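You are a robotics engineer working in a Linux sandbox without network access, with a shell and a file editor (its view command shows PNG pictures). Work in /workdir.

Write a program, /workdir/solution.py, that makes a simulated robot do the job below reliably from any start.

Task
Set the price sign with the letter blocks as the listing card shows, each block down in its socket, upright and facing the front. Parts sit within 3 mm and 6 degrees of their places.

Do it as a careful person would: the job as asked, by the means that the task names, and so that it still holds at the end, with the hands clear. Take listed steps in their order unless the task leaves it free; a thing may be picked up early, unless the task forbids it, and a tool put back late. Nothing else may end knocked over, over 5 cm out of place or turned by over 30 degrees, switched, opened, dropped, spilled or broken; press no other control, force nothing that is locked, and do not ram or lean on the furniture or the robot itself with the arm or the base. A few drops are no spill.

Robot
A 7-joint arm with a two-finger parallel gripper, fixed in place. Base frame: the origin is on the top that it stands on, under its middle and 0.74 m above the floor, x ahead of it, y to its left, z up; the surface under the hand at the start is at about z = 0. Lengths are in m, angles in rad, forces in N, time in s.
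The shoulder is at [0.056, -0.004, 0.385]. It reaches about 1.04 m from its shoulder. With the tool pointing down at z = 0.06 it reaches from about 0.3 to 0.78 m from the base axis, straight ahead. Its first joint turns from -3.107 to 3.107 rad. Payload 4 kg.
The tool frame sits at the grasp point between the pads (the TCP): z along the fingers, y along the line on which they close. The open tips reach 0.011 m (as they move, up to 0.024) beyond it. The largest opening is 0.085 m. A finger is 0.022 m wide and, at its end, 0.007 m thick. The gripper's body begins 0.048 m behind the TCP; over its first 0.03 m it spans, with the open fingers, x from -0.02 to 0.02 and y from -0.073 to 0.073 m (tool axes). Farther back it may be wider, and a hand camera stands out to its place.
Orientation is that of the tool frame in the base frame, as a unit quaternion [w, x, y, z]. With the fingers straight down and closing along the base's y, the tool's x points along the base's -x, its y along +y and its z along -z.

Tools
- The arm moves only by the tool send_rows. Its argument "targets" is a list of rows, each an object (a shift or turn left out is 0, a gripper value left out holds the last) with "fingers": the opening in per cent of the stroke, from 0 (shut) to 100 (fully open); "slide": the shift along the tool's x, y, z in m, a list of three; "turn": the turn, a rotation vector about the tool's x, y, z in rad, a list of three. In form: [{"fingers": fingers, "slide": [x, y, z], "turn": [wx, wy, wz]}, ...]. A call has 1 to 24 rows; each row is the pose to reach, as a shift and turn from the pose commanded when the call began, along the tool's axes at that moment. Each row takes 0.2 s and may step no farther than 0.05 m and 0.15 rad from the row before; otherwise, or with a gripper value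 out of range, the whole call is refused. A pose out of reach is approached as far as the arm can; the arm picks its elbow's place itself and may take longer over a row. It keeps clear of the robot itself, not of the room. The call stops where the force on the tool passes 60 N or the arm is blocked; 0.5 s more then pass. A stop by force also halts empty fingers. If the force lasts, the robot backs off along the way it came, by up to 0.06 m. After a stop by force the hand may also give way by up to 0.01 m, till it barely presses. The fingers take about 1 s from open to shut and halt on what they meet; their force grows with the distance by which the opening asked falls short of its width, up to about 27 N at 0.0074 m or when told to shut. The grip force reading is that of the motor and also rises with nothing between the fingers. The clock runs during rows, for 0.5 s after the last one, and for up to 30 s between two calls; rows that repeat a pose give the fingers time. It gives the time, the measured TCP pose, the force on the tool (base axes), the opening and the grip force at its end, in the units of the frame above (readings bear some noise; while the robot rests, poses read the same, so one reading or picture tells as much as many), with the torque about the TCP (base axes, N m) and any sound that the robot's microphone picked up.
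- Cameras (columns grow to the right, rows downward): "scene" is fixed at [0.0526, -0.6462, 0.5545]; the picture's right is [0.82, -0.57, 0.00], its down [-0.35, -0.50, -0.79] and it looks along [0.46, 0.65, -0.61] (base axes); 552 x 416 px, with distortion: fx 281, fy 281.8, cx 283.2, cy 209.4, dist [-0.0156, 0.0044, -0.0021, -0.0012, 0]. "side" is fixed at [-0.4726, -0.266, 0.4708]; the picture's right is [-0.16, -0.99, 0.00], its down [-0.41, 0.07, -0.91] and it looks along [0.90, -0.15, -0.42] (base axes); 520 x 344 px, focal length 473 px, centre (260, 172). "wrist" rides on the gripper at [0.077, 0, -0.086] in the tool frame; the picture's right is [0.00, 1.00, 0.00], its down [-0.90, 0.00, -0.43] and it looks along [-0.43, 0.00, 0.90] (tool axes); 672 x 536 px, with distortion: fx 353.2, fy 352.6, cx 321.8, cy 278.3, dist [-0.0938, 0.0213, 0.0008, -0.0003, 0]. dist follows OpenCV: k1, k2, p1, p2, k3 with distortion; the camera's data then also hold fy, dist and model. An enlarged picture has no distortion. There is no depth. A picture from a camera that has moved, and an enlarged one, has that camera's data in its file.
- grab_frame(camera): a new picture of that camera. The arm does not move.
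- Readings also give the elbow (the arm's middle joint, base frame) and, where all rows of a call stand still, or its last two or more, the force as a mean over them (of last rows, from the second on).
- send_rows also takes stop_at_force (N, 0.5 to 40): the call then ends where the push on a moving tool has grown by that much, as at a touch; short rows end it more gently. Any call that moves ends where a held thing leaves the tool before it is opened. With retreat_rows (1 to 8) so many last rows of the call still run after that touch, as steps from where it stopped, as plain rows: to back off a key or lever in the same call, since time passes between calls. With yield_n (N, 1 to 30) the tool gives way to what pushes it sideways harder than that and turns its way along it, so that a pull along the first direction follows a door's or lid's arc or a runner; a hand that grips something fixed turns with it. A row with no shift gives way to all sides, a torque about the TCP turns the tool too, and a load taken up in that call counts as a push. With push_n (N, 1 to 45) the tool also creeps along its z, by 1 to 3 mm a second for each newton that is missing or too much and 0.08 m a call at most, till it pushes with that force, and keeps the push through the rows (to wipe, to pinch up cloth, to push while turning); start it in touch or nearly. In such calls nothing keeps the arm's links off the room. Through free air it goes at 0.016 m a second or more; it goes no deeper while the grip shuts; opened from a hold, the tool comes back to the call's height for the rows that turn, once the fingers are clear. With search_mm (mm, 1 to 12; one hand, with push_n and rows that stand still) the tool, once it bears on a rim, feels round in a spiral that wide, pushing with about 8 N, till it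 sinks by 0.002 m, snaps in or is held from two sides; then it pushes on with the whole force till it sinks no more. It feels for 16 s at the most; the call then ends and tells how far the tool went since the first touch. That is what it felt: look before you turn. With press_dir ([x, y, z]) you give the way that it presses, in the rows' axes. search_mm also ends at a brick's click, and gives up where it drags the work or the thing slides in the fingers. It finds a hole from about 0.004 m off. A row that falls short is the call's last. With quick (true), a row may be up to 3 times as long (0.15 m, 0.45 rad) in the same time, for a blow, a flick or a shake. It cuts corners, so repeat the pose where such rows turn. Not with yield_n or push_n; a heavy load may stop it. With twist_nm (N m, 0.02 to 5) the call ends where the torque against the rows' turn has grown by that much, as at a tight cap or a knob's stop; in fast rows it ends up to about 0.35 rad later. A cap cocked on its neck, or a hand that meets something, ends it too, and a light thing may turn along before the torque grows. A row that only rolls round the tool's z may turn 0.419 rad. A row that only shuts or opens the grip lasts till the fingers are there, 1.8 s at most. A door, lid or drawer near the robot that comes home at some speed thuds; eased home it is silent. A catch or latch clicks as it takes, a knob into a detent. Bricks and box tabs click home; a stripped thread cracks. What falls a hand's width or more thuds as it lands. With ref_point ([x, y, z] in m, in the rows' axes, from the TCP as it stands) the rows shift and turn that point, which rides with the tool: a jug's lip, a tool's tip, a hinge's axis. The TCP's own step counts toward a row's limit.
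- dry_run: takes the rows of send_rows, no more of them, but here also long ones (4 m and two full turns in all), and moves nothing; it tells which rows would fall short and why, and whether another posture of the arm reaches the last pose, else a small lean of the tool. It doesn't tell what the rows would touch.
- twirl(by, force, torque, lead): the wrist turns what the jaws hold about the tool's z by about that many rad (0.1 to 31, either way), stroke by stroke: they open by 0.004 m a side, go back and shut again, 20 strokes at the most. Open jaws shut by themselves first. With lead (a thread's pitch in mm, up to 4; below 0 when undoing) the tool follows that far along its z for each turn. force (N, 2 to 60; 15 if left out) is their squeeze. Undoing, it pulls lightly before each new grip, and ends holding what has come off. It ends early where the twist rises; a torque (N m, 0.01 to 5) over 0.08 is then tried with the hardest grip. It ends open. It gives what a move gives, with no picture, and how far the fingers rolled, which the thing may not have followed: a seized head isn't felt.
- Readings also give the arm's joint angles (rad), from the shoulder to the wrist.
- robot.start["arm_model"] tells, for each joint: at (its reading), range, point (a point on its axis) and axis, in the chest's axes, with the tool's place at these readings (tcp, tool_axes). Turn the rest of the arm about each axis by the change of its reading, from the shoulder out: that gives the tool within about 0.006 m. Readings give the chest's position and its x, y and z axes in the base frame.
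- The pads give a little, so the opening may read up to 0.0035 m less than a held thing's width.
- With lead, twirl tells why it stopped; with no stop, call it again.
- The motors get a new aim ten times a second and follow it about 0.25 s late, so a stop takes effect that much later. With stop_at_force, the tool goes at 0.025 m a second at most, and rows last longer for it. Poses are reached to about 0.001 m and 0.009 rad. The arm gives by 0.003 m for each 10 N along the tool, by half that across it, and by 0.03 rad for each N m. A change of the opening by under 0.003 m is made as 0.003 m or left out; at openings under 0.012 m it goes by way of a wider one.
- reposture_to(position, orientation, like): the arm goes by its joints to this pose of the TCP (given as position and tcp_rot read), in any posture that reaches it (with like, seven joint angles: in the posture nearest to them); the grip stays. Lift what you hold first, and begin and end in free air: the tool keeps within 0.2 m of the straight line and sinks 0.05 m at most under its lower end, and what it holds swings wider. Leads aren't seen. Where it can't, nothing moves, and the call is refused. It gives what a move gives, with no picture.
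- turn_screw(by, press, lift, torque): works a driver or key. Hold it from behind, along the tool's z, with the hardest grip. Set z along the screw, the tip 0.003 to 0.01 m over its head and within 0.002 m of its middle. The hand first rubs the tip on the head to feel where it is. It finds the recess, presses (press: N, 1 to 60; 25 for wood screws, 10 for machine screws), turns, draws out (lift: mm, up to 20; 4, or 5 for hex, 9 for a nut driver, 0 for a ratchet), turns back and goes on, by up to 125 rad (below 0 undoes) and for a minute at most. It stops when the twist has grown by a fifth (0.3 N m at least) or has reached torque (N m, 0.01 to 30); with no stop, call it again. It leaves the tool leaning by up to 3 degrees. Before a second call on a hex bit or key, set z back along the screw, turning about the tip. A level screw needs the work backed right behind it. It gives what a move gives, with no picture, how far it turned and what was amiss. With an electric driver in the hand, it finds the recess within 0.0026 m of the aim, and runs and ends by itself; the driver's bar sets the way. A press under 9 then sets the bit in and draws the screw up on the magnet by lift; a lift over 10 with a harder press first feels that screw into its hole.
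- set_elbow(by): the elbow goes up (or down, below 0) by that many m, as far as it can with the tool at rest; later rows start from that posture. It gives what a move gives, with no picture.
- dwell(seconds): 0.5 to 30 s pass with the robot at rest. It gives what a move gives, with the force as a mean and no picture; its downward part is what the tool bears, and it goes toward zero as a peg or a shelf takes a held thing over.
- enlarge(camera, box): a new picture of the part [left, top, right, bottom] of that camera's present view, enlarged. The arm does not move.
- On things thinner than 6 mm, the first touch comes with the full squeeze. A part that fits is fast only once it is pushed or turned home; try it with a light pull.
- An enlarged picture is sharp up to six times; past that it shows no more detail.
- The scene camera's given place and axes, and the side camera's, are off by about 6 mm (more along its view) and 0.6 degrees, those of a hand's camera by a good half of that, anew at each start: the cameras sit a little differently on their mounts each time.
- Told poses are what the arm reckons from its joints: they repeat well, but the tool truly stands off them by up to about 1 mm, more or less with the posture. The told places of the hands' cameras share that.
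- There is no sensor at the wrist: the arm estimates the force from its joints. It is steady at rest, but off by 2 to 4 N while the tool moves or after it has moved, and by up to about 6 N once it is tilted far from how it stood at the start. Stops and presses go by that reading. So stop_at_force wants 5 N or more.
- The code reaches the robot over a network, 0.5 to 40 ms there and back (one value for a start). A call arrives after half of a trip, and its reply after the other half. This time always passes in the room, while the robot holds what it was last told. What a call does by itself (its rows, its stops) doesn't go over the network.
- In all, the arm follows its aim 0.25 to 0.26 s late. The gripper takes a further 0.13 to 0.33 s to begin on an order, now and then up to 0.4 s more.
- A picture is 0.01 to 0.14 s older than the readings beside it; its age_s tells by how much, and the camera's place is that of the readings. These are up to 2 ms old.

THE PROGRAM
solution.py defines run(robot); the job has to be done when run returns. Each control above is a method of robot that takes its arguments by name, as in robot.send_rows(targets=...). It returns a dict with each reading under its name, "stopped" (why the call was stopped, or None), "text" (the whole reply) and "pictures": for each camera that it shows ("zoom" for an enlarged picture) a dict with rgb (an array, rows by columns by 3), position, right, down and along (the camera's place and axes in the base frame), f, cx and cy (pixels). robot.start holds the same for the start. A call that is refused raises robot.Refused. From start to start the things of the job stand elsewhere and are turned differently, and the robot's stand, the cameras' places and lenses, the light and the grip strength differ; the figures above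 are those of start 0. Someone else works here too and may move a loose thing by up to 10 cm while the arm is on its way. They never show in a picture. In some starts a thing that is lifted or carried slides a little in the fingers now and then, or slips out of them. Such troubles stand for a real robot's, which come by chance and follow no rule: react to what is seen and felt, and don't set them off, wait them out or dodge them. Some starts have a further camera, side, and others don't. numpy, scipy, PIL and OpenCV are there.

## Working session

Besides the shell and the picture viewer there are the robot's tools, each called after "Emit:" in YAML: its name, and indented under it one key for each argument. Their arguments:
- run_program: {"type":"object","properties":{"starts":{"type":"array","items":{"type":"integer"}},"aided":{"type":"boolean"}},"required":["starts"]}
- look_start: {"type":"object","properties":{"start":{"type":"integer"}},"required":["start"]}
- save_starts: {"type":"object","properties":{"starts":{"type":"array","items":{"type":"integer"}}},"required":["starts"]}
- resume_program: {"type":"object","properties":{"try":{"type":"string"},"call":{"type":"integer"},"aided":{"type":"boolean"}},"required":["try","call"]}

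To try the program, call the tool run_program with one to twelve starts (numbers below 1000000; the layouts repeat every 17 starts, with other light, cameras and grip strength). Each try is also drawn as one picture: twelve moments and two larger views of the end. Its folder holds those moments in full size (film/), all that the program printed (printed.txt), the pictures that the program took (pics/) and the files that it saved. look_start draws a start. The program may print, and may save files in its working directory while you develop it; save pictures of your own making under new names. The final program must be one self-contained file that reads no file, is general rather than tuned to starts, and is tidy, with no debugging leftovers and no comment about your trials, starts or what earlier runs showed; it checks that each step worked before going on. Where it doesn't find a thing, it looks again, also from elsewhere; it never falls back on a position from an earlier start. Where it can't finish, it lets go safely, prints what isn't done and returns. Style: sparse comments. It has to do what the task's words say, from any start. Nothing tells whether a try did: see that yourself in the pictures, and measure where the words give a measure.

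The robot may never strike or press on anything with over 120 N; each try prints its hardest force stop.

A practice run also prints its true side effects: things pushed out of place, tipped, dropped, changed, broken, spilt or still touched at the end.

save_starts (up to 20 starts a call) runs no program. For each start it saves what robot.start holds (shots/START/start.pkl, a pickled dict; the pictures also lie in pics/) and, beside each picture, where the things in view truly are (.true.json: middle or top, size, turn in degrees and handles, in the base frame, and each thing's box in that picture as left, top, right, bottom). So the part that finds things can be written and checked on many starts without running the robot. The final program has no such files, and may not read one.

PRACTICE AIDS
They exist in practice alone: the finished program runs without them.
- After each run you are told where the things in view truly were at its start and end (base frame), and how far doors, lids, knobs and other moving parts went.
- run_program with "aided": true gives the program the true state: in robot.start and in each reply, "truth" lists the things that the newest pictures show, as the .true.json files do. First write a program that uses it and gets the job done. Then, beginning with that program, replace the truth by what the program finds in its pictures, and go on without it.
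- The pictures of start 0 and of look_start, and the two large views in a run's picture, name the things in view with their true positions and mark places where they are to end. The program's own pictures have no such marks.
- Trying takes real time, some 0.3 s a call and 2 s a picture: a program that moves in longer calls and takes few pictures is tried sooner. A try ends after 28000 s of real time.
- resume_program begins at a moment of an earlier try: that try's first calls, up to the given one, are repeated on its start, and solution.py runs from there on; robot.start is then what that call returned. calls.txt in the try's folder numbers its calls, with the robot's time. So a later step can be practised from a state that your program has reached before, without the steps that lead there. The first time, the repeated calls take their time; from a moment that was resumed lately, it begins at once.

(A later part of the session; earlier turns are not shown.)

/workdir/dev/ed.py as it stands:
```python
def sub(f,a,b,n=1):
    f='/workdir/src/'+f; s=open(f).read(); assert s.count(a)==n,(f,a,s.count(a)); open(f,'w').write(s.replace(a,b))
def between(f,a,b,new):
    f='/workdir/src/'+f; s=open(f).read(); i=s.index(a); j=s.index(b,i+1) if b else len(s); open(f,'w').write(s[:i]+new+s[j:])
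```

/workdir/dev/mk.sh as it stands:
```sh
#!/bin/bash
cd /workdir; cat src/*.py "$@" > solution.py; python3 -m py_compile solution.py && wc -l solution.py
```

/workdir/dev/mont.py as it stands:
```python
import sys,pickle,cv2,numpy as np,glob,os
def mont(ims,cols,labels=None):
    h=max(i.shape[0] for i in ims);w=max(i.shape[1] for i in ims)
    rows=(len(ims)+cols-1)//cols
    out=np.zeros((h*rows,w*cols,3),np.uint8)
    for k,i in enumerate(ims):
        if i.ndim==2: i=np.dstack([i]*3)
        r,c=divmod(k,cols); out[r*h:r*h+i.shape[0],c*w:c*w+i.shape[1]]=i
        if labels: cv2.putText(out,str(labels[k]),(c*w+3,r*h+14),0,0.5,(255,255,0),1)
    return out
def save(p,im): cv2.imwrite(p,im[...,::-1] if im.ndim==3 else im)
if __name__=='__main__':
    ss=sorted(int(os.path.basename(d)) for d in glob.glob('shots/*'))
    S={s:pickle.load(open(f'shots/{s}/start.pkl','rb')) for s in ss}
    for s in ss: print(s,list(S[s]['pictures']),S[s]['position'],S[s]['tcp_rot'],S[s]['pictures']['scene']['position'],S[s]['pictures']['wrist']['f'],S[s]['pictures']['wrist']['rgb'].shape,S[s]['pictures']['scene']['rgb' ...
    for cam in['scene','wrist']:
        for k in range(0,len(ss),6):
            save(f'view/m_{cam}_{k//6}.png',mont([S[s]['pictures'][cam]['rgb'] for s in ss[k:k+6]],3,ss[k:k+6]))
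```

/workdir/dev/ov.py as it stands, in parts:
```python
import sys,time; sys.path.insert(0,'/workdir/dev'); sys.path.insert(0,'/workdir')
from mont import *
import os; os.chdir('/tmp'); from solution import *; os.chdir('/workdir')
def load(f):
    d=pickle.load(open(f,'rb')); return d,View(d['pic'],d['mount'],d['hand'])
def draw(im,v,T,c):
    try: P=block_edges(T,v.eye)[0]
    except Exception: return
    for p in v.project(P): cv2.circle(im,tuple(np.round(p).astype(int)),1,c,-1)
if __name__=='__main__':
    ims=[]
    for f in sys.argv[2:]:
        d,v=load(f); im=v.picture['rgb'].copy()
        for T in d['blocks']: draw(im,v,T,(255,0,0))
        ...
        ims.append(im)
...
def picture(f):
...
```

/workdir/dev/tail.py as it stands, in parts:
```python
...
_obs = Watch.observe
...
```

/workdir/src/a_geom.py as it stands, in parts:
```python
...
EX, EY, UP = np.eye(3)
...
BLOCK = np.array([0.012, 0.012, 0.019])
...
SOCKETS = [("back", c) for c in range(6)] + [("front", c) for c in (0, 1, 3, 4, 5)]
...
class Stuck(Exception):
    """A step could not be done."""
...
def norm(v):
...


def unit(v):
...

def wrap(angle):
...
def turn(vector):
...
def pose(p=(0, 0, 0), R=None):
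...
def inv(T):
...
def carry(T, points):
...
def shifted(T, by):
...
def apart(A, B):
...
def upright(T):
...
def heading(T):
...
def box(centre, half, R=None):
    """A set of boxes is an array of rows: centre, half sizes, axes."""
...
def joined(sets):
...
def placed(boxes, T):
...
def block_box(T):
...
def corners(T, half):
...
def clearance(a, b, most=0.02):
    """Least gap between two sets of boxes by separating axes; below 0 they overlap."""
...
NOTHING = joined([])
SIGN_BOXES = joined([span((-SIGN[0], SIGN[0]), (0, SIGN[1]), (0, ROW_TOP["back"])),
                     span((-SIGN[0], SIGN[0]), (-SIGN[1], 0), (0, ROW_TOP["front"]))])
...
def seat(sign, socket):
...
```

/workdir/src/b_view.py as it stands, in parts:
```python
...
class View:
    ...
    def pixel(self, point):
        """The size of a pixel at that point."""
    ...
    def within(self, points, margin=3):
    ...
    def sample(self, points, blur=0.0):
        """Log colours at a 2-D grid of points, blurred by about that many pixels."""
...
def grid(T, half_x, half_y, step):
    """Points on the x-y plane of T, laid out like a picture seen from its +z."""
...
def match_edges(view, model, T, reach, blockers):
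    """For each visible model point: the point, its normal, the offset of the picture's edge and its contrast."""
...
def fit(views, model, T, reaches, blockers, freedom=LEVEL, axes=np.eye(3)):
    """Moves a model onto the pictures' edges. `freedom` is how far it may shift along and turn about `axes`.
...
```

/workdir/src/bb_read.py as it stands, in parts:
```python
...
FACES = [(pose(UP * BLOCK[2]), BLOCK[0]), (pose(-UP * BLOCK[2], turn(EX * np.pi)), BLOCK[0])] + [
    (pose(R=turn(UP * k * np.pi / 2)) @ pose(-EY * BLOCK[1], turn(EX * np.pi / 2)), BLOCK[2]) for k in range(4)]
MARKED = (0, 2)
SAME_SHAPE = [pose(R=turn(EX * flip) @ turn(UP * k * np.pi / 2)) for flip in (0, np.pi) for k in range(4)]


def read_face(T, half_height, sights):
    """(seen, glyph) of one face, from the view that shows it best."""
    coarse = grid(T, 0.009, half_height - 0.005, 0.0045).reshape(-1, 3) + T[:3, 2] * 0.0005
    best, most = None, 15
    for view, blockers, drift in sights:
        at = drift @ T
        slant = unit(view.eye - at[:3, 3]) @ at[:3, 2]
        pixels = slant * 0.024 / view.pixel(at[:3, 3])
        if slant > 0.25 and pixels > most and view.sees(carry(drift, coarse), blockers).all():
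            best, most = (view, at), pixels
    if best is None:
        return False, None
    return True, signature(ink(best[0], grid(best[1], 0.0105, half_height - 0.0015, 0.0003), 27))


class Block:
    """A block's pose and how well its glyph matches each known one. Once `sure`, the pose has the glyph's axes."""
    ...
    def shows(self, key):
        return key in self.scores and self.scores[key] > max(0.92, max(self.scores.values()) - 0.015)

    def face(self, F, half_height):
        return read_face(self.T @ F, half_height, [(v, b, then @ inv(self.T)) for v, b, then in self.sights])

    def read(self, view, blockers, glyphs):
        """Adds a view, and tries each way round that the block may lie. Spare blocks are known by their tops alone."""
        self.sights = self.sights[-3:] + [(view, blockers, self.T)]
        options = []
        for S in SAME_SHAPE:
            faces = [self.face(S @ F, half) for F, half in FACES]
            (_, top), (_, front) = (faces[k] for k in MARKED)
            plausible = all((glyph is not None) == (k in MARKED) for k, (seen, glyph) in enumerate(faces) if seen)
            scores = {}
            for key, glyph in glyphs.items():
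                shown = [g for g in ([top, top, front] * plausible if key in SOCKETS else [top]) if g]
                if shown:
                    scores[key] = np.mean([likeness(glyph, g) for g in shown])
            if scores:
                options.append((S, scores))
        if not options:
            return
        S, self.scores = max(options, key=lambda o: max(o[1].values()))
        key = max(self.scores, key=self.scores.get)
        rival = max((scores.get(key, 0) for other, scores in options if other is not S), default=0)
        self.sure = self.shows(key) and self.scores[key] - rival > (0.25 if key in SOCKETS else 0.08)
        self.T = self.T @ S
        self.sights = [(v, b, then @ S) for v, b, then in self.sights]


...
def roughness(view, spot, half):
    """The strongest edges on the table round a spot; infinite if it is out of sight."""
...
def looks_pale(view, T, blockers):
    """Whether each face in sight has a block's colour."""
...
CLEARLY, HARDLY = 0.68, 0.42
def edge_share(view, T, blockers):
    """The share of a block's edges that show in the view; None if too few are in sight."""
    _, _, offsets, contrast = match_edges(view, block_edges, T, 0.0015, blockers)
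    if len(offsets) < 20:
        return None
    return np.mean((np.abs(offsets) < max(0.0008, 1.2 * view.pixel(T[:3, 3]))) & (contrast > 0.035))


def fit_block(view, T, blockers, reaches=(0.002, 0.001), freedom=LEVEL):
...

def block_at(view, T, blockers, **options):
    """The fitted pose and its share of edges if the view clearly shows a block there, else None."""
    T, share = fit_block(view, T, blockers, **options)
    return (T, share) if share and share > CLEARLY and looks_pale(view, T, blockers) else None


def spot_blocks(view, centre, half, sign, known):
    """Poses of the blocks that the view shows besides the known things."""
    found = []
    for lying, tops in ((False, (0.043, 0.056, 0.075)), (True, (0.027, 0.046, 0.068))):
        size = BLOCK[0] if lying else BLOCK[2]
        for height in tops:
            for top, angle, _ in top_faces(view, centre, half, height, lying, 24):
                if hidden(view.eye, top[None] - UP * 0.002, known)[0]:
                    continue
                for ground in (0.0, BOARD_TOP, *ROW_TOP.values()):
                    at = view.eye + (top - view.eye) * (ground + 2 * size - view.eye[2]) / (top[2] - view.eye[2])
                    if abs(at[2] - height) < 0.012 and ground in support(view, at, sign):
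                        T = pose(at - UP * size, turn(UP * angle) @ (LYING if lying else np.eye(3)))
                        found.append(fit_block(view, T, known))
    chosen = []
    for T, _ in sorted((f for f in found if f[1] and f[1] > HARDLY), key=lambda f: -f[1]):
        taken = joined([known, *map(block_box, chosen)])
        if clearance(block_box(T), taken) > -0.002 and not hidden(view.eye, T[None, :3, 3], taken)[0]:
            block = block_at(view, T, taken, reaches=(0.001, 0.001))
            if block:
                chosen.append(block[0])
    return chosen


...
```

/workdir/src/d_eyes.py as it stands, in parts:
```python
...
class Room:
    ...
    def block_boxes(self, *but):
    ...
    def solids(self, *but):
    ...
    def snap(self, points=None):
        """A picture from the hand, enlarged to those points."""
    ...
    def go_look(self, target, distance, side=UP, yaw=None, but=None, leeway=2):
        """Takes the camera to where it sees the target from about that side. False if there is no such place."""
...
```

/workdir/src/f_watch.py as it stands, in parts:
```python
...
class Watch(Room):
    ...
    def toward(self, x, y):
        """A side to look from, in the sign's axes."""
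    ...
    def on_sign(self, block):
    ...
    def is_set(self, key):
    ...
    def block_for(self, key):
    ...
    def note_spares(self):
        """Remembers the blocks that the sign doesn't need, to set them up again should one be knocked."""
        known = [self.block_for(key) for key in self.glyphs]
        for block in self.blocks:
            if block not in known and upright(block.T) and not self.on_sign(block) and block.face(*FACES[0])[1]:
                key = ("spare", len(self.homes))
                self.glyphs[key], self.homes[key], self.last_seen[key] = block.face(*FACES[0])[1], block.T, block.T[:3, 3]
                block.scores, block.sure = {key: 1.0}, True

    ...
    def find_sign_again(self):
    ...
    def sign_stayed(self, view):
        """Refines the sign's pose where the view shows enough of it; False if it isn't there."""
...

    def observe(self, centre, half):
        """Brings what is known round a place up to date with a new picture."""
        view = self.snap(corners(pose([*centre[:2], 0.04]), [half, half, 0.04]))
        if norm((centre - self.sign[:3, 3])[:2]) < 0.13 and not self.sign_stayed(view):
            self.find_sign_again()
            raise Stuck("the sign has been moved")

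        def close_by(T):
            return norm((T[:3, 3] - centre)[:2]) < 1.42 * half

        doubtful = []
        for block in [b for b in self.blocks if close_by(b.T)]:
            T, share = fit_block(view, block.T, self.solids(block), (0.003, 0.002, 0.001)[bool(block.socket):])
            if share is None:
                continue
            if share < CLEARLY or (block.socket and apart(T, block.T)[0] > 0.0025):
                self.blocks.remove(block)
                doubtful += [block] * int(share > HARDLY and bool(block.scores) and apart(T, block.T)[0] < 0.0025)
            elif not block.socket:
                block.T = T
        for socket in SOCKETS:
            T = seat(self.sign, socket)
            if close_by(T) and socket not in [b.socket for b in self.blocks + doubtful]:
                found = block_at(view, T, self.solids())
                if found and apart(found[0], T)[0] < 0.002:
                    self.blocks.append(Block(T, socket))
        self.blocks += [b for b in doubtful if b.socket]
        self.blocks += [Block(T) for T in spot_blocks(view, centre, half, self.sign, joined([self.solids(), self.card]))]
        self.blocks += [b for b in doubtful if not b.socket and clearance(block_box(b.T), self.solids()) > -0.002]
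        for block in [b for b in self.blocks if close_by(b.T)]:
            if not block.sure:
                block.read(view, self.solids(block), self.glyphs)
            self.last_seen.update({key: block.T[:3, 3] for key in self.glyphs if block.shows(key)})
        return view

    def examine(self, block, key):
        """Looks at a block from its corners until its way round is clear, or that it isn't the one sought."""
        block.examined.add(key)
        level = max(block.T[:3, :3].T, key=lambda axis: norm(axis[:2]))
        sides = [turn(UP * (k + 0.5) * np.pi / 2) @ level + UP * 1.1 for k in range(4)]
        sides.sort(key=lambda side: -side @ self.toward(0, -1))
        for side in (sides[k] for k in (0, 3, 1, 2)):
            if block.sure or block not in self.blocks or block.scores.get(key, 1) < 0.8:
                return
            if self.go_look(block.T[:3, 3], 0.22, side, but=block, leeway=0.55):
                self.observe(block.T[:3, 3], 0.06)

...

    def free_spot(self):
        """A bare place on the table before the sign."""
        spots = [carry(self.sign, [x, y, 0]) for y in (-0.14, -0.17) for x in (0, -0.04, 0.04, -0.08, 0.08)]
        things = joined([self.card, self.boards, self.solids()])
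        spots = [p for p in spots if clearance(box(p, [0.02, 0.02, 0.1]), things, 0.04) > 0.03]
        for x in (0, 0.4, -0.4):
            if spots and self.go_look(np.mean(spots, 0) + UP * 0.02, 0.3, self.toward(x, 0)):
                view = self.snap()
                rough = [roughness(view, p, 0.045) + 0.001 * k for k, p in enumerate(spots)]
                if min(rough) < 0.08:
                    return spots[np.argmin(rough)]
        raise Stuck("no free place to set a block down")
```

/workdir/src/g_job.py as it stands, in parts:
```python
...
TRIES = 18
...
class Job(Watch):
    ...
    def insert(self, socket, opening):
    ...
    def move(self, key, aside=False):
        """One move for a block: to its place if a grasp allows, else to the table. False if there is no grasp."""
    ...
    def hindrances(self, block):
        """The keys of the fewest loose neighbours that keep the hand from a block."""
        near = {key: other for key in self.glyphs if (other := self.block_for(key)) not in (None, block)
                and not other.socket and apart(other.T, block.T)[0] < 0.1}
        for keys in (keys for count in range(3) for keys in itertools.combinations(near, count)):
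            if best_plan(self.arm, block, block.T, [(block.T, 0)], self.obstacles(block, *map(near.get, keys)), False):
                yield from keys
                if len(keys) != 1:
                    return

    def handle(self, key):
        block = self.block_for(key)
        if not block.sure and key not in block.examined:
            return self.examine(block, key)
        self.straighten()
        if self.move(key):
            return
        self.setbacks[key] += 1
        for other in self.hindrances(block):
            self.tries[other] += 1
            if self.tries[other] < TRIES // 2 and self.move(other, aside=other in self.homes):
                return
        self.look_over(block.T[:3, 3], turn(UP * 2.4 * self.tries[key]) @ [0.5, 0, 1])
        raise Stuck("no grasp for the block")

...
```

View /workdir/view/m.png

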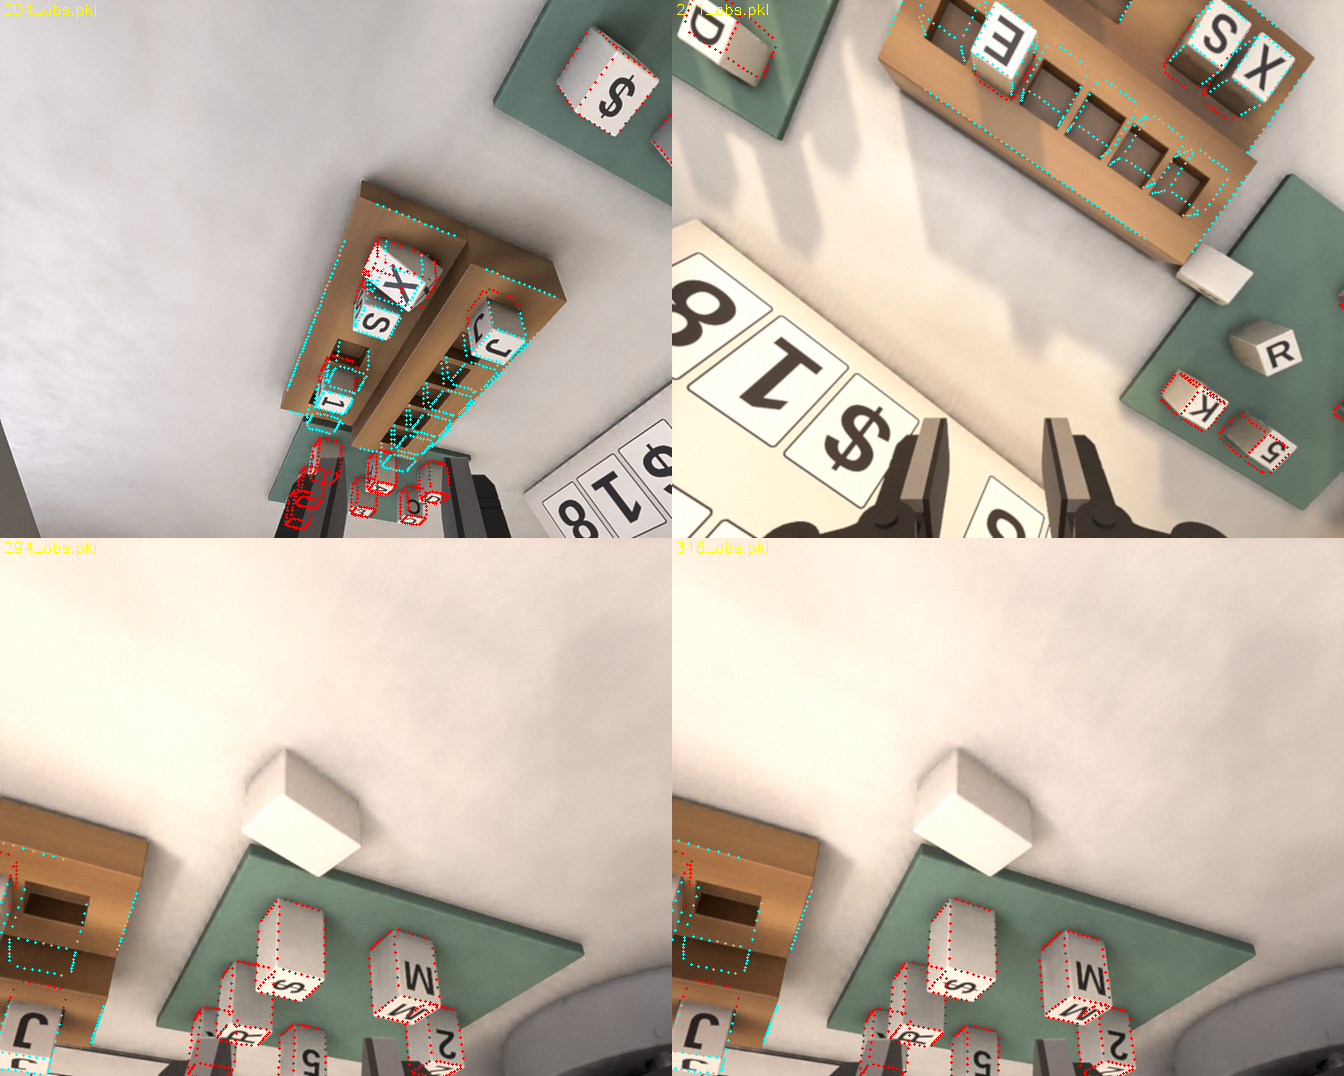

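```bash
cd /workdir; cat > /tmp/t.py <<'E'
import sys; sys.path.insert(0,'/workdir/dev')
from ov import *
def shares(v,T,bl):
    T=fit([v],block_edges,T,(0.003,0.002,0.001),bl)[0]
    _,_,o,c=match_edges(v,block_edges,T,0.0015,bl)
    ok=np.abs(o)<max(0.0008,1.2*v.pixel(T[:3,3]))
    return [round(float(np.mean(ok&(c>t))),2) for t in (0.035,0.02,0.012)] if len(o)>19 else None
for n in (294,316,339):
    d,v=load(f'runs/015_start23/{n}_obs.pkl'); T=min(d['before'],key=lambda T:norm(T[:3,3]-[.328,-.096,.012]))
    print(n,shares(v,T,NOTHING),'absent',[shares(v,shifted(T,np.array(s)),NOTHING) for s in ([0,-.05,0],[.05,0,0],[.025,-.02,0],[0.012,0,0])])
import glob,random
random.seed(1); fs=sorted(glob.glob('runs/01[2-5]_*/0[23]*_obs.pkl')); A=[]; rng=np.random.default_rng(0)
for f in random.sample(fs,40):
    d,v=load(f)
    for k in range(6):
        p=d['centre']+rng.uniform(-.1,.1,3); T=pose([p[0],p[1],0.027],turn(UP*rng.uniform(0,2)))
        bl=joined([placed(SIGN_BOXES,d['sign']),*map(block_box,d['blocks'])])
        if clearance(block_box(T),bl)>0.002:
            s=shares(v,T,bl)
            if s: A.append(s)
print('absent pct 50/90/99',len(A),np.percentile(A,[50,90,99],axis=0).round(2).tolist())
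# front faces
ims=[]
d,v=load('runs/015_start23/'+sorted(os.listdir('runs/015_start23'))[1]) if 0 else load(sorted(glob.glob('runs/015_start23/0[23]*_obs.pkl'))[1])
for f in sorted(glob.glob('runs/015_start23/0[23]*_obs.pkl'))[1:4:2]:
    d,v=load(f)
    for T in d['blocks']:
        F=T@FACES[2][0]
        if unit(v.eye-F[:3,3])@F[:3,2]>0.3 and v.within(F[None,:3,3])[0]:
            im=np.clip(np.exp(v.sample(grid(F,0.012,0.019,0.0002),0.5))-12,0,255).astype(np.uint8); im[int((19+7)*5)]=(255,0,0); ims.append(im)
save('view/m.png',mont(ims,10))
E
python3 /tmp/t.py; awk '$1>20 && $1<300' runs/015_start21/log.txt | grep -e find_sign -e ' pre ' -e 'hold d' -e PUSH -e STOP -e 'sign ' | cut -c1-150 | head -32
```

```text
294 [0.67, 0.78, 0.83] absent [[0.0, 0.0, 0.0], [0.0, 0.0, 0.0], [0.05, 0.05, 0.1], [0.21, 0.22, 0.29]]
316 [0.59, 0.81, 0.86] absent [[0.0, 0.0, 0.0], [0.0, 0.0, 0.0], [0.0, 0.08, 0.1], [0.06, 0.11, 0.21]]
339 [0.65, 0.76, 0.83] absent [[0.0, 0.0, 0.0], [0.0, 0.0, 0.0], [0.05, 0.06, 0.08], [0.06, 0.11, 0.17]]
absent pct 50/90/99 85 [[0.08, 0.14, 0.27], [0.18, 0.32, 0.48], [0.25, 0.36, 0.62]]
  23.7 #14 find_sign -> ([473.3, -39.5, -0.0], np.float64(3.4), [0.4, -2.0, -1.6])
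 110.7 #65   pre [-0.2, 0.3, 26.3] true [0.2, -0.2, 26.7] up [4.0, 0.0, -1000.0]
 117.3 #69   hold d [0.0, 0.9, -0.3] rot [-0.2, 0.0, -9.0]  ('err', [0.3, 0.9, -1.1], 0, 'true', [-0.4, -0.0, 27.1])
 117.3 #69   sign True [0.4, -1.1, -0.3] -0.5
 120.5 #71   hold d [-0.1, -0.2, -0.2] rot [0.7, 0.0, -7.1]  ('err', [0.1, 0.2, -1.6], 0, 'true', [-0.3, 0.5, 27.4])
 124.6 #74 STOP 4: touch F [0.2, -1.0, 0.3] [519.8, -71.7, 67.0]
 127.8 #75 PUSH None [520.2, -71.6, 56.0] [-0.9, -1.0, 9.3]
 141.8 #84   pre [4.9, -0.3, 29.1] true [6.3, -1.2, 29.0] up [-502.3, -2.0, -864.7]
 149.4 #88   hold d [0.0, 0.7, 2.0] rot [0.9, -0.0, -14.8]  ('err', [-1.2, 0.5, 1.1], 0, 'true', [6.1, 0.1, 30.0])
 149.4 #88   sign True [0.8, -0.5, 0.8] 3.4
 151.8 #90   hold d [0.0, 0.2, 0.0] rot [-1.1, 0.0, -1.0]  ('err', [-1.2, 0.5, 0.3], 1, 'true', [6.2, 0.4, 30.8])
 156.2 #93 STOP 4: touch F [-0.5, 0.2, 1.2] [516.4, 8.0, 92.1]
 159.3 #94 PUSH None [516.5, 7.7, 92.0] [-1.9, 0.4, 9.6]
 163.5 #95 STOP 3: it sank and bears again, or is held from two sides F [0.3, 0.9, 0.9] [517.1, 6.7, 80.0]
 163.5 #95 PUSH 4 [517.1, 6.7, 80.0] [0.3, 0.9, 0.9]
 177.3 #104   pre [2.7, 0.2, 24.2] true [3.3, -1.3, 24.7] up [-378.0, 4.4, -925.8]
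 222.6 #130   pre [8.7, -0.3, 18.8] true [9.1, -0.8, 19.8] up [-125.8, 2.8, -992.0]
 228.4 #134   hold d [0.0, 0.0, 0.0] rot [0.0, 0.0, 0.0] SAME ('err', [-0.4, 0.9, -1.0], 90, 'true', [9.1, -0.9, 19.8])
 234.5 #136 STOP 7: touch F [0.7, -1.4, 1.2] [480.0, -176.9, 32.7]
 278.1 #146   pre [4.6, -0.7, 24.7] true [5.3, -1.4, 25.0] up [-502.4, 2.2, -864.6]
 284.5 #150   hold d [0.0, 0.6, -0.5] rot [0.2, -0.0, -3.7]  ('err', [-0.5, 0.7, 0.1], 0, 'true', [5.2, -0.1, 24.1])
 284.5 #150   sign True [-1.7, 3.0, 1.0] -10.1
 288.4 #153   hold d [-0.0, 0.2, 0.7] rot [-0.1, 0.0, -3.8]  ('err', [-0.6, 1.4, 0.3], 0, 'true', [5.2, -0.6, 24.6])
 292.6 #156 STOP 5: touch F [-0.7, -0.8, 1.9] [438.9, -74.4, 63.8]
 295.8 #157 PUSH None [438.9, -74.5, 63.7] [-1.6, -0.4, 8.6]
 298.8 #158 STOP 3: it sank and bears again, or is held from two sides F [-0.3, -0.1, 1.2] [438.0, -74.6, 52.9]
 298.8 #158 PUSH 4 [438.0, -74.6, 52.9] [-0.3, -0.1, 1.2]
```

View /workdir/view/m.png

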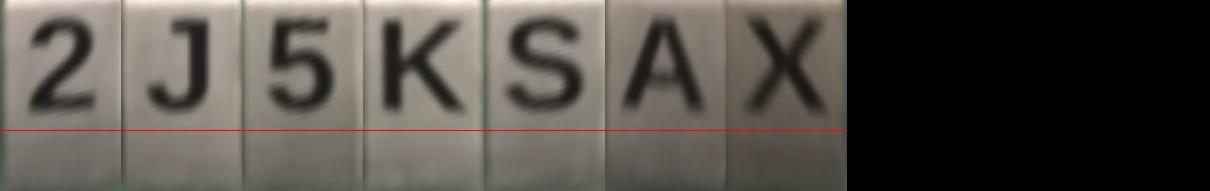

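```bash
cd /workdir; PYTHONPATH=dev python3 - <<'E'
from ed import *
sub('bb_read.py','''MARKED = (0, 2)
''','''LABELS = [F @ pose(EY * (half - BLOCK[0]) * 0.9) for F, half in FACES]
MARKED = (0, 2)
''')
sub('bb_read.py','''def read_face(T, half_height, sights):
    """(seen, glyph) of one face, from the view that shows it best."""
    coarse = grid(T, 0.009, half_height - 0.005, 0.0045)''','''def read_label(T, sights):
    """(seen, glyph) of the upper square of a face, from the view that shows it best."""
    coarse = grid(T, 0.009, 0.009, 0.0045)''')
sub('bb_read.py','grid(best[1], 0.0105, half_height - 0.0015, 0.0003)','grid(best[1], 0.0105, 0.0108, 0.0003)')
sub('bb_read.py','''        return key in self.scores and self.scores[key] > max(0.92, max(self.scores.values()) - 0.015)

    def face(self, F, half_height):
        return read_face(self.T @ F, half_height, [(v, b, then @ inv(self.T)) for v, b, then in self.sights])
''','''        return key in self.scores and 1 - self.scores[key] < min(0.08, 2 * (1.002 - max(self.scores.values())))

    def label(self, F):
        return read_label(self.T @ F, [(v, b, then @ inv(self.T)) for v, b, then in self.sights])
''')
sub('bb_read.py','faces = [self.face(S @ F, half) for F, half in FACES]','faces = [self.label(S @ F) for F in LABELS]')
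sub('bb_read.py','''        self.sure = self.shows(key) and self.scores[key] - rival > (0.25 if key in SOCKETS else 0.08)''',
'''        self.sure = sum(map(self.shows, glyphs)) == 1 and self.scores[key] - rival > (0.25 if key in SOCKETS else 0.08)''')
sub('bb_read.py','''    return np.mean((np.abs(offsets) < max(0.0008, 1.2 * view.pixel(T[:3, 3]))) & (contrast > 0.035))''',
'''    return np.mean((np.abs(offsets) < max(0.0008, 1.2 * view.pixel(T[:3, 3]))) * np.interp(contrast, (0.015, 0.035), (0, 1)))''')
sub('f_watch.py','''            if block not in known and upright(block.T) and not self.on_sign(block) and block.face(*FACES[0])[1]:
                key = ("spare", len(self.homes))
                self.glyphs[key], self.homes[key], self.last_seen[key] = block.face(*FACES[0])[1], block.T, block.T[:3, 3]
''','''            glyph = block not in known and upright(block.T) and not self.on_sign(block) and block.label(LABELS[0])[1]
            if glyph:
                key = ("spare", len(self.homes))
                self.glyphs[key], self.homes[key], self.last_seen[key] = glyph, block.T, block.T[:3, 3]
''')
between('f_watch.py','    def observe(self, centre, half):','    def examine(','''    def observe(self, centre, half):
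        """Brings what is known round a place up to date with a new picture."""
        view = self.snap(corners(pose([*centre[:2], 0.04]), [half, half, 0.04]))
        at_sign = norm((centre - self.sign[:3, 3])[:2]) < 0.13
        if at_sign and not self.sign_stayed(view):
            self.find_sign_again()
            raise Stuck("the sign has been moved")

        def off_centre(T):
            return norm((T[:3, 3] - centre)[:2])

        doubtful = []
        for block in [b for b in self.blocks if off_centre(b.T) < 1.42 * half and (at_sign or not b.socket)]:
            T, share = fit_block(view, block.T, self.solids(block), (0.003, 0.002, 0.001)[bool(block.socket):])
            if share is None:
                continue
            still = apart(T, block.T)[0] < 0.0025 + 0.02 * off_centre(block.T)
            if share < CLEARLY or (block.socket and not still):
                self.blocks.remove(block)
                if share > HARDLY and still and (block.scores or len(block.sights) > 1):
                    doubtful.append(block)
            elif not block.socket:
                block.T = T
        self.blocks += [b for b in doubtful if b.socket]
        for socket in SOCKETS:
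            T = seat(self.sign, socket)
            if at_sign and off_centre(T) < 1.42 * half and clearance(block_box(T), self.block_boxes()) > -0.002:
                found = block_at(view, T, self.solids())
                if found is not None and apart(found, T)[0] < 0.002:
                    self.blocks.append(Block(T, socket))
        self.blocks += [Block(T) for T in spot_blocks(view, centre, half, self.sign, joined([self.solids(), self.card]))]
        self.blocks += [b for b in doubtful if not b.socket and clearance(block_box(b.T), self.block_boxes()) > -0.002]
        for block in [b for b in self.blocks if off_centre(b.T) < 1.42 * half]:
            if not block.sure:
                block.read(view, self.solids(block), self.glyphs)
            self.last_seen.update({key: block.T[:3, 3] for key in self.glyphs if block.shows(key)})
        return view

''')
between('bb_read.py','def block_at(','def spot_blocks','''def block_at(view, T, blockers, **options):
    """The fitted pose if the view clearly shows a block there, else None."""
    T, share = fit_block(view, T, blockers, **options)
    return T if share and share > CLEARLY and looks_pale(view, T, blockers) else None


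''')
sub('bb_read.py','''            block = block_at(view, T, taken, reaches=(0.001, 0.001))
            if block:
                chosen.append(block[0])''','''            T = block_at(view, T, taken, reaches=(0.001, 0.001))
            if T is not None:
                chosen.append(T)''')
between('f_watch.py','    def free_spot(self):',None,'''    def free_spot(self):
        """A bare place on the table before the sign."""
        spots = [carry(self.sign, [x, y, 0]) * [1, 1, 0] for y in (-0.14, -0.17, -0.2)
                 for x in (0, -0.04, 0.04, -0.08, 0.08, -0.12, 0.12)]
        things = joined([self.card, self.boards, self.solids()])
        spots = [(p, gap) for p in spots if (gap := clearance(box(p, [0.02, 0.02, 0.1]), things, 0.05)) > 0.02]
        for x in (0, 0.4, -0.4):
            if spots and self.go_look(carry(self.sign, [0, -0.17, 0.02]), 0.3, self.toward(x, 0)):
                view = self.snap()
                costs = [roughness(view, p, 0.04) + 3 * (0.05 - gap) + 0.002 * k for k, (p, gap) in enumerate(spots)]
                if min(costs) < 0.3:
                    return spots[np.argmin(costs)][0]
        raise Stuck("no free place to set a block down")


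''')
sub('g_job.py','''        """The keys of the fewest loose neighbours that keep the hand from a block."""
        near = {key: other for key in self.glyphs if (other := self.block_for(key)) not in (None, block)
                and not other.socket and apart(other.T, block.T)[0] < 0.1}
''','''        """The keys of the fewest neighbours that keep the hand from a block."""
        near = {key: other for key in sorted(self.glyphs, key=self.is_set)
                if (other := self.block_for(key)) not in (None, block) and apart(other.T, block.T)[0] < 0.1}
''')
sub('g_job.py','''            self.tries[other] += 1
            if self.tries[other] < TRIES // 2 and self.move(other, aside=other in self.homes):''','''            self.tries[other] += 1
            if self.tries[other] < TRIES // 2 and self.move(other, aside=self.is_set(other)):''')
E
cat > dev/t_read2.py <<'E'
import sys; sys.path.insert(0,'/workdir/dev')
from ov import *
import glob,random,collections
TXT=dict(zip(SOCKETS,'JACKETXS$18')); NAME={'dollar sign':'$','digit one':'1','digit eight':'8','digit two':'2','digit five':'5','digit three':'3'}
random.seed(1); fs=random.sample(sorted(glob.glob('runs/01[2-5]_*/*_obs.pkl')),int(sys.argv[1])); C=collections.Counter(); S=collections.defaultdict(list)
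for f in fs:
    d,v=load(f)
    if not d['truth']: continue
    G={k:g for k,g in d['glyphs'].items() if k in SOCKETS}
    for T in d['blocks']:
        if norm((T[:3,3]-d['centre'])[:2])>1.42*d['half']: continue
        t=min(d['truth'],key=lambda t:norm(T[:3,3]-t['centre']))
        if norm(T[:3,3]-t['centre'])>0.004: continue
        n=t['name'][:-6]; n=NAME.get(n,n[-1].upper())
        bl=joined([placed(SIGN_BOXES,d['sign']),*(block_box(B) for B in d['blocks'] if B is not T)])
        T=fit_block(v,T,bl)[0]
        b=Block(T); b.read(v,bl,G); sh=''.join(TXT[k] for k in G if b.shows(k))
        if not b.scores: continue
        right=sh==n or (sh=='' and n not in 'JACKETXS$18')
        yawok=not b.sure or not upright(T) or t['tilt']>5 or abs(wrap(heading(b.T)-np.radians(t['yaw'] if 'yaw' in t else t['turn'])))<0.3
        C[('right' if right else f'{n}->{sh}', 'sure' if b.sure else '', '' if yawok else 'YAW')]+=1
        if n in 'S$': S[n].append((b.scores[('front',1)],b.scores[('front',3)]))
        if not yawok or (b.sure and not right): print(f,n,sh,np.round(T[:3,3]*1e3),round(max(b.scores.values()),3))
for k,c in sorted(C.items()): print(k,c)
for n in S: print(n,np.percentile(S[n],[5,25,50,95],axis=0).round(3).tolist())
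E
dev/mk.sh; python3 -c "
import pickle;d=pickle.load(open('runs/015_start23/294_obs.pkl','rb'));print(d['truth'][1])"; python3 dev/t_read2.py 250
```

```text
1869 solution.py
{'name': 'letter j block', 'centre': [0.405, 0.055, 0.051], 'size': [0.024, 0.024, 0.038], 'yaw': 0.0, 'tilt': 0, 'foot_top_z': [0.032, 0.07]}
('$->S$', '', '') 10
('1->', '', '') 4
('E->', '', '') 2
('J->', '', '') 2
('S->', '', '') 1
('X->', '', '') 2
('right', '', '') 382
('right', 'sure', '') 463
$ [[0.915, 0.977], [0.92, 0.987], [0.925, 0.995], [0.96, 0.999]]
S [[0.948, 0.837], [0.98, 0.879], [0.995, 0.901], [0.999, 0.908]]
```

```bash
cd /workdir; dev/mk.sh dev/tail.py dev/tail_drop.py; cp -r src /tmp/src_016
```

```text
2020 solution.py
```

Emit:
run_program:
  starts: [34,21,23,24,25,26]
  aided: true

```text
start 34: the program ran to its end; ended at 719 s after 450 calls; force stops 0; side effects: none; picture: runs/016_start34/film.png
truly, at the start (base frame, m): price sign base middle [0.308, -0.373, 0.022], turned -42.0 degrees; letter j block middle [0.166, -0.142, 0.027], turned -39.0 degrees; letter a block middle [0.469, -0.446, 0.027], turned -43.0 degrees; letter c block middle [0.557, -0.441, 0.027], turned -131.0 degrees; letter k block middle [0.253, -0.139, 0.027], turned -42.0 degrees; letter e block middle [0.078, -0.145, 0.027], turned -133.0 degrees; letter t block middle [0.474, -0.534, 0.027], turned -41.0 degrees; letter x block middle [0.562, -0.528, 0.027], turned -43.0 degrees; letter s block middle [0.163, -0.055, 0.027], turned -45.0 degrees; dollar sign block middle [0.168, -0.23, 0.027], turned -134.0 degrees; digit one block middle [0.603, -0.482, 0.027], turned -133.0 degrees; digit eight block middle [0.428, -0.493, 0.027], turned -43.0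 degrees; letter m block middle [0.123, -0.188, 0.027], turned -45.0 degrees; letter r block middle [0.211, -0.185, 0.027], turned -135.0 degrees; first block board middle [0.166, -0.142, 0.004], turned -43.0 degrees; digit two block middle [0.12, -0.1, 0.027], turned -42.0 degrees
truly, at the end (base frame, m): price sign base middle [0.302, -0.357, 0.022], turned -41.0 degrees; letter j block middle [0.267, -0.283, 0.051], turned -41.0 degrees; letter a block middle [0.29, -0.302, 0.051], turned -42.0 degrees; letter c block middle [0.312, -0.322, 0.051], turned -41.0 degrees; letter k block middle [0.335, -0.342, 0.051], turned -41.0 degrees; letter e block middle [0.358, -0.361, 0.051], turned -40.0 degrees; letter t block middle [0.38, -0.38, 0.051], turned -41.0 degrees; letter x block middle [0.299, -0.382, 0.034], turned -48.0 degrees; letter s block middle [0.246, -0.354, 0.029], turned -41.0 degrees; dollar sign block middle [0.168, -0.23, 0.027], turned -134.0 degrees; digit one block middle [0.313, -0.412, 0.029], turned -41.0 degrees; digit eight block middle [0.336, -0.432, 0.029], turned -41.0 degrees; letter r block middle [0.211, -0.185, 0.027], turned -135.0 degrees; letter d block middle [0.51, -0.4, 0.027], turned 47.0 degrees; letter m block middle [0.123, -0.188, 0.027], turned -45.0 degrees; digit three block middle [0.515, -0.487, 0.027], turned 51.0 degrees
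Looking again: the arm stopped on its way (dropped).
Looking again: no free place to set a block down.
Looking again: no free place to set a block down.
Looking again: no free place to set a block down.
Looking again: no free place to set a block down.
Looking again: no free place to set a block down.
Looking again: no free place to set a block down.
Looking again: no free place to set a block down.
Looking again: no free place to set a block down.
Looking again: no free place to set a block down.
Looking again: no free place to set a block down.
Looking again: no free place to set a block down.
Looking again: no free place to set a block down.
Looking again: no free place to set a block down.
Looking again: no free place to set a block down.
Looking again: no free place to set a block down.
Looking again: the block slipped out.
Looking again: the block slipped out.
Looking again: no grasp for the block.
Looking again: no grasp for the block.
Looking again: no grasp for the block.
Looking again: no grasp for the block.
Looking again: no grasp for the block.
Looking again: no grasp for the block.
Looking again: no grasp for the block.
Looking again: no grasp for the block.
Looking again: no grasp for the block.
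Looking again: no grasp for the block.
Looking again: no grasp for the block.
Looking again: no grasp for the block.
Looking again: no grasp for the block.
Looking again: no grasp for the block.
Looking again: no grasp for the block.
Looking again: no grasp for the block.
Looking again: no grasp for the block.
Not done: front row, place 1.
Not done: front row, place 4.

start 21: the program ran to its end; ended at 720 s after 441 calls; force stops 0; side effects: none; picture: runs/016_start21/film.png
truly, at the start (base frame, m): price sign base middle [0.474, -0.04, 0.022], turned 2.0 degrees; letter j block middle [0.233, 0.025, 0.027], turned 6.0 degrees; letter a block middle [0.66, 0.008, 0.027], turned 0.0 degrees; letter c block middle [0.72, 0.072, 0.027], turned -88.0 degrees; letter k block middle [0.293, 0.089, 0.027], turned 3.0 degrees; letter e block middle [0.174, -0.04, 0.027], turned -88.0 degrees; letter t block middle [0.724, -0.051, 0.027], turned 2.0 degrees; letter x block middle [0.784, 0.013, 0.027], turned 1.0 degrees; letter s block middle [0.169, 0.084, 0.027], turned 0.0 degrees; dollar sign block middle [0.298, -0.035, 0.027], turned -89.0 degrees; digit one block middle [0.782, 0.075, 0.027], turned -89.0 degrees; digit eight block middle [0.662, -0.054, 0.027], turned 0.0 degrees
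truly, at the end (base frame, m): price sign base middle [0.474, -0.039, 0.022], turned 2.0 degrees; letter j block middle [0.398, -0.008, 0.051], turned 3.0 degrees; letter a block middle [0.427, -0.007, 0.051], turned 2.0 degrees; letter c block middle [0.458, -0.006, 0.051], turned 2.0 degrees; letter k block middle [0.488, -0.005, 0.051], turned 3.0 degrees; letter e block middle [0.517, -0.004, 0.051], turned 2.0 degrees; letter t block middle [0.547, -0.003, 0.051], turned 1.0 degrees; letter x block middle [0.4, -0.076, 0.029], turned 2.0 degrees; letter s block middle [0.43, -0.074, 0.029], turned 3.0 degrees; dollar sign block middle [0.49, -0.073, 0.029], turned 2.0 degrees; digit one block middle [0.52, -0.072, 0.029], turned 2.0 degrees; digit eight block middle [0.549, -0.07, 0.029], turned 2.0 degrees; letter r block middle [0.295, 0.027, 0.027], turned -90.0 degrees; letter d block middle [0.658, 0.07, 0.027], turned 90.0 degrees; letter m block middle [0.236, -0.037, 0.027], turned 0.0 degrees; digit three block middle [0.722, 0.011, 0.027], turned 94.0 degrees
Looking again: the arm stopped on its way (dropped).
Looking again: the arm stopped on its way (dropped).
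Looking again: the arm stopped on its way (dropped).
Looking again: the arm stopped on its way (dropped).
The sign is set as the card shows.

start 23: the program ran to its end; ended at 838 s after 504 calls; force stops 0; side effects: none; picture: runs/016_start23/film.png
truly, at the start (base frame, m): price sign base middle [0.48, 0.022, 0.022], turned 0.0 degrees; letter j block middle [0.241, 0.031, 0.027], turned 5.0 degrees; letter a block middle [0.662, 0.004, 0.027], turned 4.0 degrees; letter c block middle [0.718, 0.072, 0.027], turned -84.0 degrees; letter k block middle [0.302, 0.094, 0.027], turned 2.0 degrees; letter e block middle [0.18, -0.032, 0.027], turned -90.0 degrees; letter t block middle [0.73, -0.051, 0.027], turned 6.0 degrees; letter x block middle [0.786, 0.016, 0.027], turned 4.0 degrees; letter s block middle [0.178, 0.092, 0.027], turned -1.0 degrees; dollar sign block middle [0.304, -0.03, 0.027], turned -90.0 degrees; digit one block middle [0.78, 0.078, 0.027], turned -86.0 degrees; digit eight block middle [0.668, -0.057, 0.027], turned 4.0 degrees; listing card middle [0.47, 0.297, 0.133], turned 1.0 degrees; digit five block middle [0.24, 0.093, 0.027], turned -2.0 degrees; letter d block middle [0.656, 0.066, 0.027], turned 94.0 degrees; letter r block middle [0.303, 0.032, 0.027], turned -91.0 degrees
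truly, at the end (base frame, m): price sign base middle [0.48, 0.022, 0.022], turned 0.0 degrees; letter j block middle [0.405, 0.056, 0.051], turned 0.0 degrees; letter a block middle [0.435, 0.056, 0.051], turned 1.0 degrees; letter c block middle [0.465, 0.056, 0.051], turned 2.0 degrees; letter k block middle [0.495, 0.056, 0.051], turned 0.0 degrees; letter e block middle [0.525, 0.056, 0.051], turned 0.0 degrees; letter t block middle [0.554, 0.056, 0.051], turned 0.0 degrees; letter x block middle [0.405, -0.013, 0.029], turned 0.0 degrees; letter s block middle [0.435, -0.012, 0.029], turned 0.0 degrees; dollar sign block middle [0.495, -0.012, 0.029], turned 1.0 degrees; digit one block middle [0.525, -0.012, 0.029], turned 1.0 degrees; digit eight block middle [0.555, -0.012, 0.029], turned 1.0 degrees; letter r block middle [0.303, 0.032, 0.027], turned -91.0 degrees; letter d block middle [0.656, 0.066, 0.027], turned 94.0 degrees; letter m block middle [0.242, -0.031, 0.027], turned -1.0 degrees; digit three block middle [0.724, 0.01, 0.027], turned 98.0 degrees
Looking again: the block slipped out.
Looking again: the block slipped out.
Looking again: the block slipped out.
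Looking again: the arm stopped on its way (dropped).
The sign is set as the card shows.

start 24: the program ran to its end; ended at 928 s after 564 calls; force stops 0; side effects: none; picture: runs/016_start24/film.png
truly, at the start (base frame, m): price sign base middle [0.472, -0.01, 0.022], turned -9.0 degrees; letter j block middle [0.231, 0.007, 0.027], turned 8.0 degrees; letter a block middle [0.668, 0.021, 0.027], turned 2.0 degrees; letter c block middle [0.726, 0.086, 0.027], turned -87.0 degrees; letter k block middle [0.288, 0.074, 0.027], turned 6.0 degrees; letter e block middle [0.174, -0.06, 0.027], turned -86.0 degrees; letter t block middle [0.733, -0.037, 0.027], turned 3.0 degrees; letter x block middle [0.792, 0.028, 0.027], turned 2.0 degrees; letter s block middle [0.165, 0.064, 0.027], turned 3.0 degrees; dollar sign block middle [0.298, -0.05, 0.027], turned -87.0 degrees; digit one block middle [0.788, 0.09, 0.027], turned -88.0 degrees; digit eight block middle [0.671, -0.041, 0.027], turned 1.0 degrees; letter l block middle [0.795, -0.034, 0.027], turned -1.0 degrees; digit three block middle [0.73, 0.025, 0.027], turned 95.0 degrees
truly, at the end (base frame, m): price sign base middle [0.473, -0.011, 0.022], turned -9.0 degrees; letter j block middle [0.404, 0.034, 0.051], turned -9.0 degrees; letter a block middle [0.433, 0.03, 0.051], turned -9.0 degrees; letter c block middle [0.463, 0.025, 0.051], turned -8.0 degrees; letter k block middle [0.492, 0.021, 0.051], turned -9.0 degrees; letter e block middle [0.522, 0.016, 0.051], turned -9.0 degrees; letter t block middle [0.551, 0.012, 0.051], turned -9.0 degrees; letter x block middle [0.394, -0.032, 0.029], turned -9.0 degrees; letter s block middle [0.423, -0.037,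 0.029], turned -8.0 degrees; dollar sign block middle [0.482, -0.046, 0.029], turned -9.0 degrees; digit one block middle [0.512, -0.051, 0.029], turned -9.0 degrees; digit eight block middle [0.541, -0.055, 0.029], turned -9.0 degrees; letter r block middle [0.293, 0.012, 0.027], turned -87.0 degrees; letter m block middle [0.236, -0.055, 0.027], turned 2.0 degrees; letter d block middle [0.664, 0.083, 0.027], turned 91.0 degrees; first block board middle [0.231, 0.007, 0.004], turned 4.0 degrees
Looking again: the block slipped out.
Looking again: the arm stopped on its way (stopped in row 6: the held thing left the tool; the commanded pose is now the measured one).
Looking again: the arm stopped on its way (dropped).
Looking again: the arm stopped on its way (dropped).
Looking again: the arm stopped on its way (dropped).
Looking again: the arm stopped on its way (stopped in row 9: the held thing left the tool; the commanded pose is now the measured one).
Looking again: the arm stopped on its way (stopped in row 7: the held thing left the tool; the commanded pose is now the measured one).
Looking again: the arm stopped on its way (stopped in row 5: the held thing left the tool; the commanded pose is now the measured one).
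The sign is set as the card shows.

start 25: the program ran to its end; ended at 660 s after 420 calls; force stops 0; side effects: none; picture: runs/016_start25/film.png
truly, at the start (base frame, m): price sign base middle [0.478, -0.032, 0.022], turned -14.0 degrees; letter j block middle [0.237, 0.012, 0.027], turned -1.0 degrees; letter a block middle [0.655, 0.001, 0.027], turned -5.0 degrees; letter c block middle [0.72, 0.06, 0.027], turned -93.0 degrees; letter k block middle [0.304, 0.068, 0.027], turned -4.0 degrees; letter e block middle [0.169, -0.043, 0.027], turned -96.0 degrees; letter t block middle [0.713, -0.064, 0.027], turned -3.0 degrees; letter x block middle [0.778, -0.006, 0.027], turned -5.0 degrees; letter s block middle [0.181, 0.08, 0.027], turned -7.0 degrees; dollar sign block middle [0.293, -0.055, 0.027], turned -96.0 degrees; digit one block middle [0.782, 0.056, 0.027], turned -95.0 degrees; digit eight block middle [0.651, -0.06, 0.027], turned -5.0 degrees; listing card middle [0.471, 0.288, 0.133], turned -1.0 degrees; letter d block middle [0.658, 0.063, 0.027], turned 85.0 degrees; digit three block middle [0.717, -0.002, 0.027], turned 89.0 degrees; second block board middle [0.717, -0.002, 0.004], turned -3.0 degrees
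truly, at the end (base frame, m): price sign base middle [0.478, -0.031, 0.022], turned -14.0 degrees; letter j block middle [0.413, 0.019, 0.051], turned -14.0 degrees; letter a block middle [0.442, 0.012, 0.051], turned -14.0 degrees; letter c block middle [0.471, 0.005, 0.051], turned -13.0 degrees; letter k block middle [0.5, -0.002, 0.051], turned -14.0 degrees; letter e block middle [0.53, -0.009, 0.051], turned -14.0 degrees; letter t block middle [0.559, -0.016, 0.051], turned -13.0 degrees; letter x block middle [0.397, -0.047, 0.029], turned -14.0 degrees; letter s block middle [0.426, -0.054, 0.029], turned -13.0 degrees; dollar sign block middle [0.485, -0.068, 0.029], turned -14.0 degrees; digit one block middle [0.513, -0.075, 0.029], turned -14.0 degrees; digit eight block middle [0.543, -0.082, 0.029], turned -14.0 degrees; letter r block middle [0.299, 0.007, 0.027], turned -97.0 degrees; letter d block middle [0.658, 0.063, 0.027], turned 85.0 degrees; letter m block middle [0.231, -0.049, 0.027], turned -7.0 degrees; digit three block middle [0.717, -0.002, 0.027], turned 89.0 degrees
Looking again: the arm stopped on its way (dropped).
Looking again: the arm stopped on its way (dropped).
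Looking again: the arm stopped on its way (dropped).
Looking again: the block slipped out.
The sign is set as the card shows.

start 26: the program ran to its end; ended at 755 s after 475 calls; force stops 0; side effects: none; picture: runs/016_start26/film.png
truly, at the start (base frame, m): price sign base middle [0.491, -0.04, 0.022], turned -3.0 degrees; letter j block middle [0.231, 0.014, 0.027], turned 4.0 degrees; letter a block middle [0.663, 0.012, 0.027], turned -5.0 degrees; letter c block middle [0.729, 0.07, 0.027], turned -93.0 degrees; letter k block middle [0.293, 0.076, 0.027], turned 1.0 degrees; letter e block middle [0.169, -0.048, 0.027], turned -90.0 degrees; letter t block middle [0.721, -0.053, 0.027], turned -3.0 degrees; letter x block middle [0.787, 0.005, 0.027], turned -5.0 degrees; letter s block middle [0.169, 0.076, 0.027], turned -2.0 degrees; dollar sign block middle [0.293, -0.048, 0.027], turned -91.0 degrees; digit one block middle [0.791, 0.067, 0.027], turned -95.0 degrees; digit eight block middle [0.659, -0.049, 0.027], turned -5.0 degrees; listing card middle [0.556, 0.335, 0.133], turned 0.0 degrees; letter d block middle [0.667, 0.074, 0.027], turned 85.0 degrees; letter r block middle [0.293, 0.014, 0.027], turned -91.0 degrees; digit five block middle [0.231, 0.076, 0.027], turned -2.0 degrees
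truly, at the end (base frame, m): price sign base middle [0.491, -0.04, 0.022], turned -3.0 degrees; letter j block middle [0.418, -0.002, 0.051], turned -3.0 degrees; letter a block middle [0.448, -0.003, 0.051], turned -3.0 degrees; letter c block middle [0.478, -0.006, 0.051], turned -2.0 degrees; letter k block middle [0.508, -0.007, 0.051], turned -3.0 degrees; letter e block middle [0.538, -0.009, 0.051], turned -3.0 degrees; letter t block middle [0.568, -0.011, 0.051], turned -3.0 degrees; letter x block middle [0.414, -0.07, 0.029], turned -3.0 degrees; letter s block middle [0.444, -0.072, 0.029], turned -3.0 degrees; dollar sign block middle [0.504, -0.075, 0.029], turned -3.0 degrees; digit one block middle [0.534, -0.077, 0.029], turned -3.0 degrees; digit eight block middle [0.564, -0.079, 0.029], turned -3.0 degrees; letter r block middle [0.293, 0.014, 0.027], turned -91.0 degrees; letter d block middle [0.667, 0.074, 0.027], turned 85.0 degrees; letter m block middle [0.243, -0.047, 0.027], turned -1.0 degrees; digit three block middle [0.725, 0.009, 0.027], turned 89.0 degrees
Looking again: the arm stopped on its way (dropped).
Looking again: the arm stopped on its way (dropped).
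Looking again: the arm stopped on its way (dropped).
Looking again: the arm stopped on its way (dropped).
The sign is set as the card shows.
```

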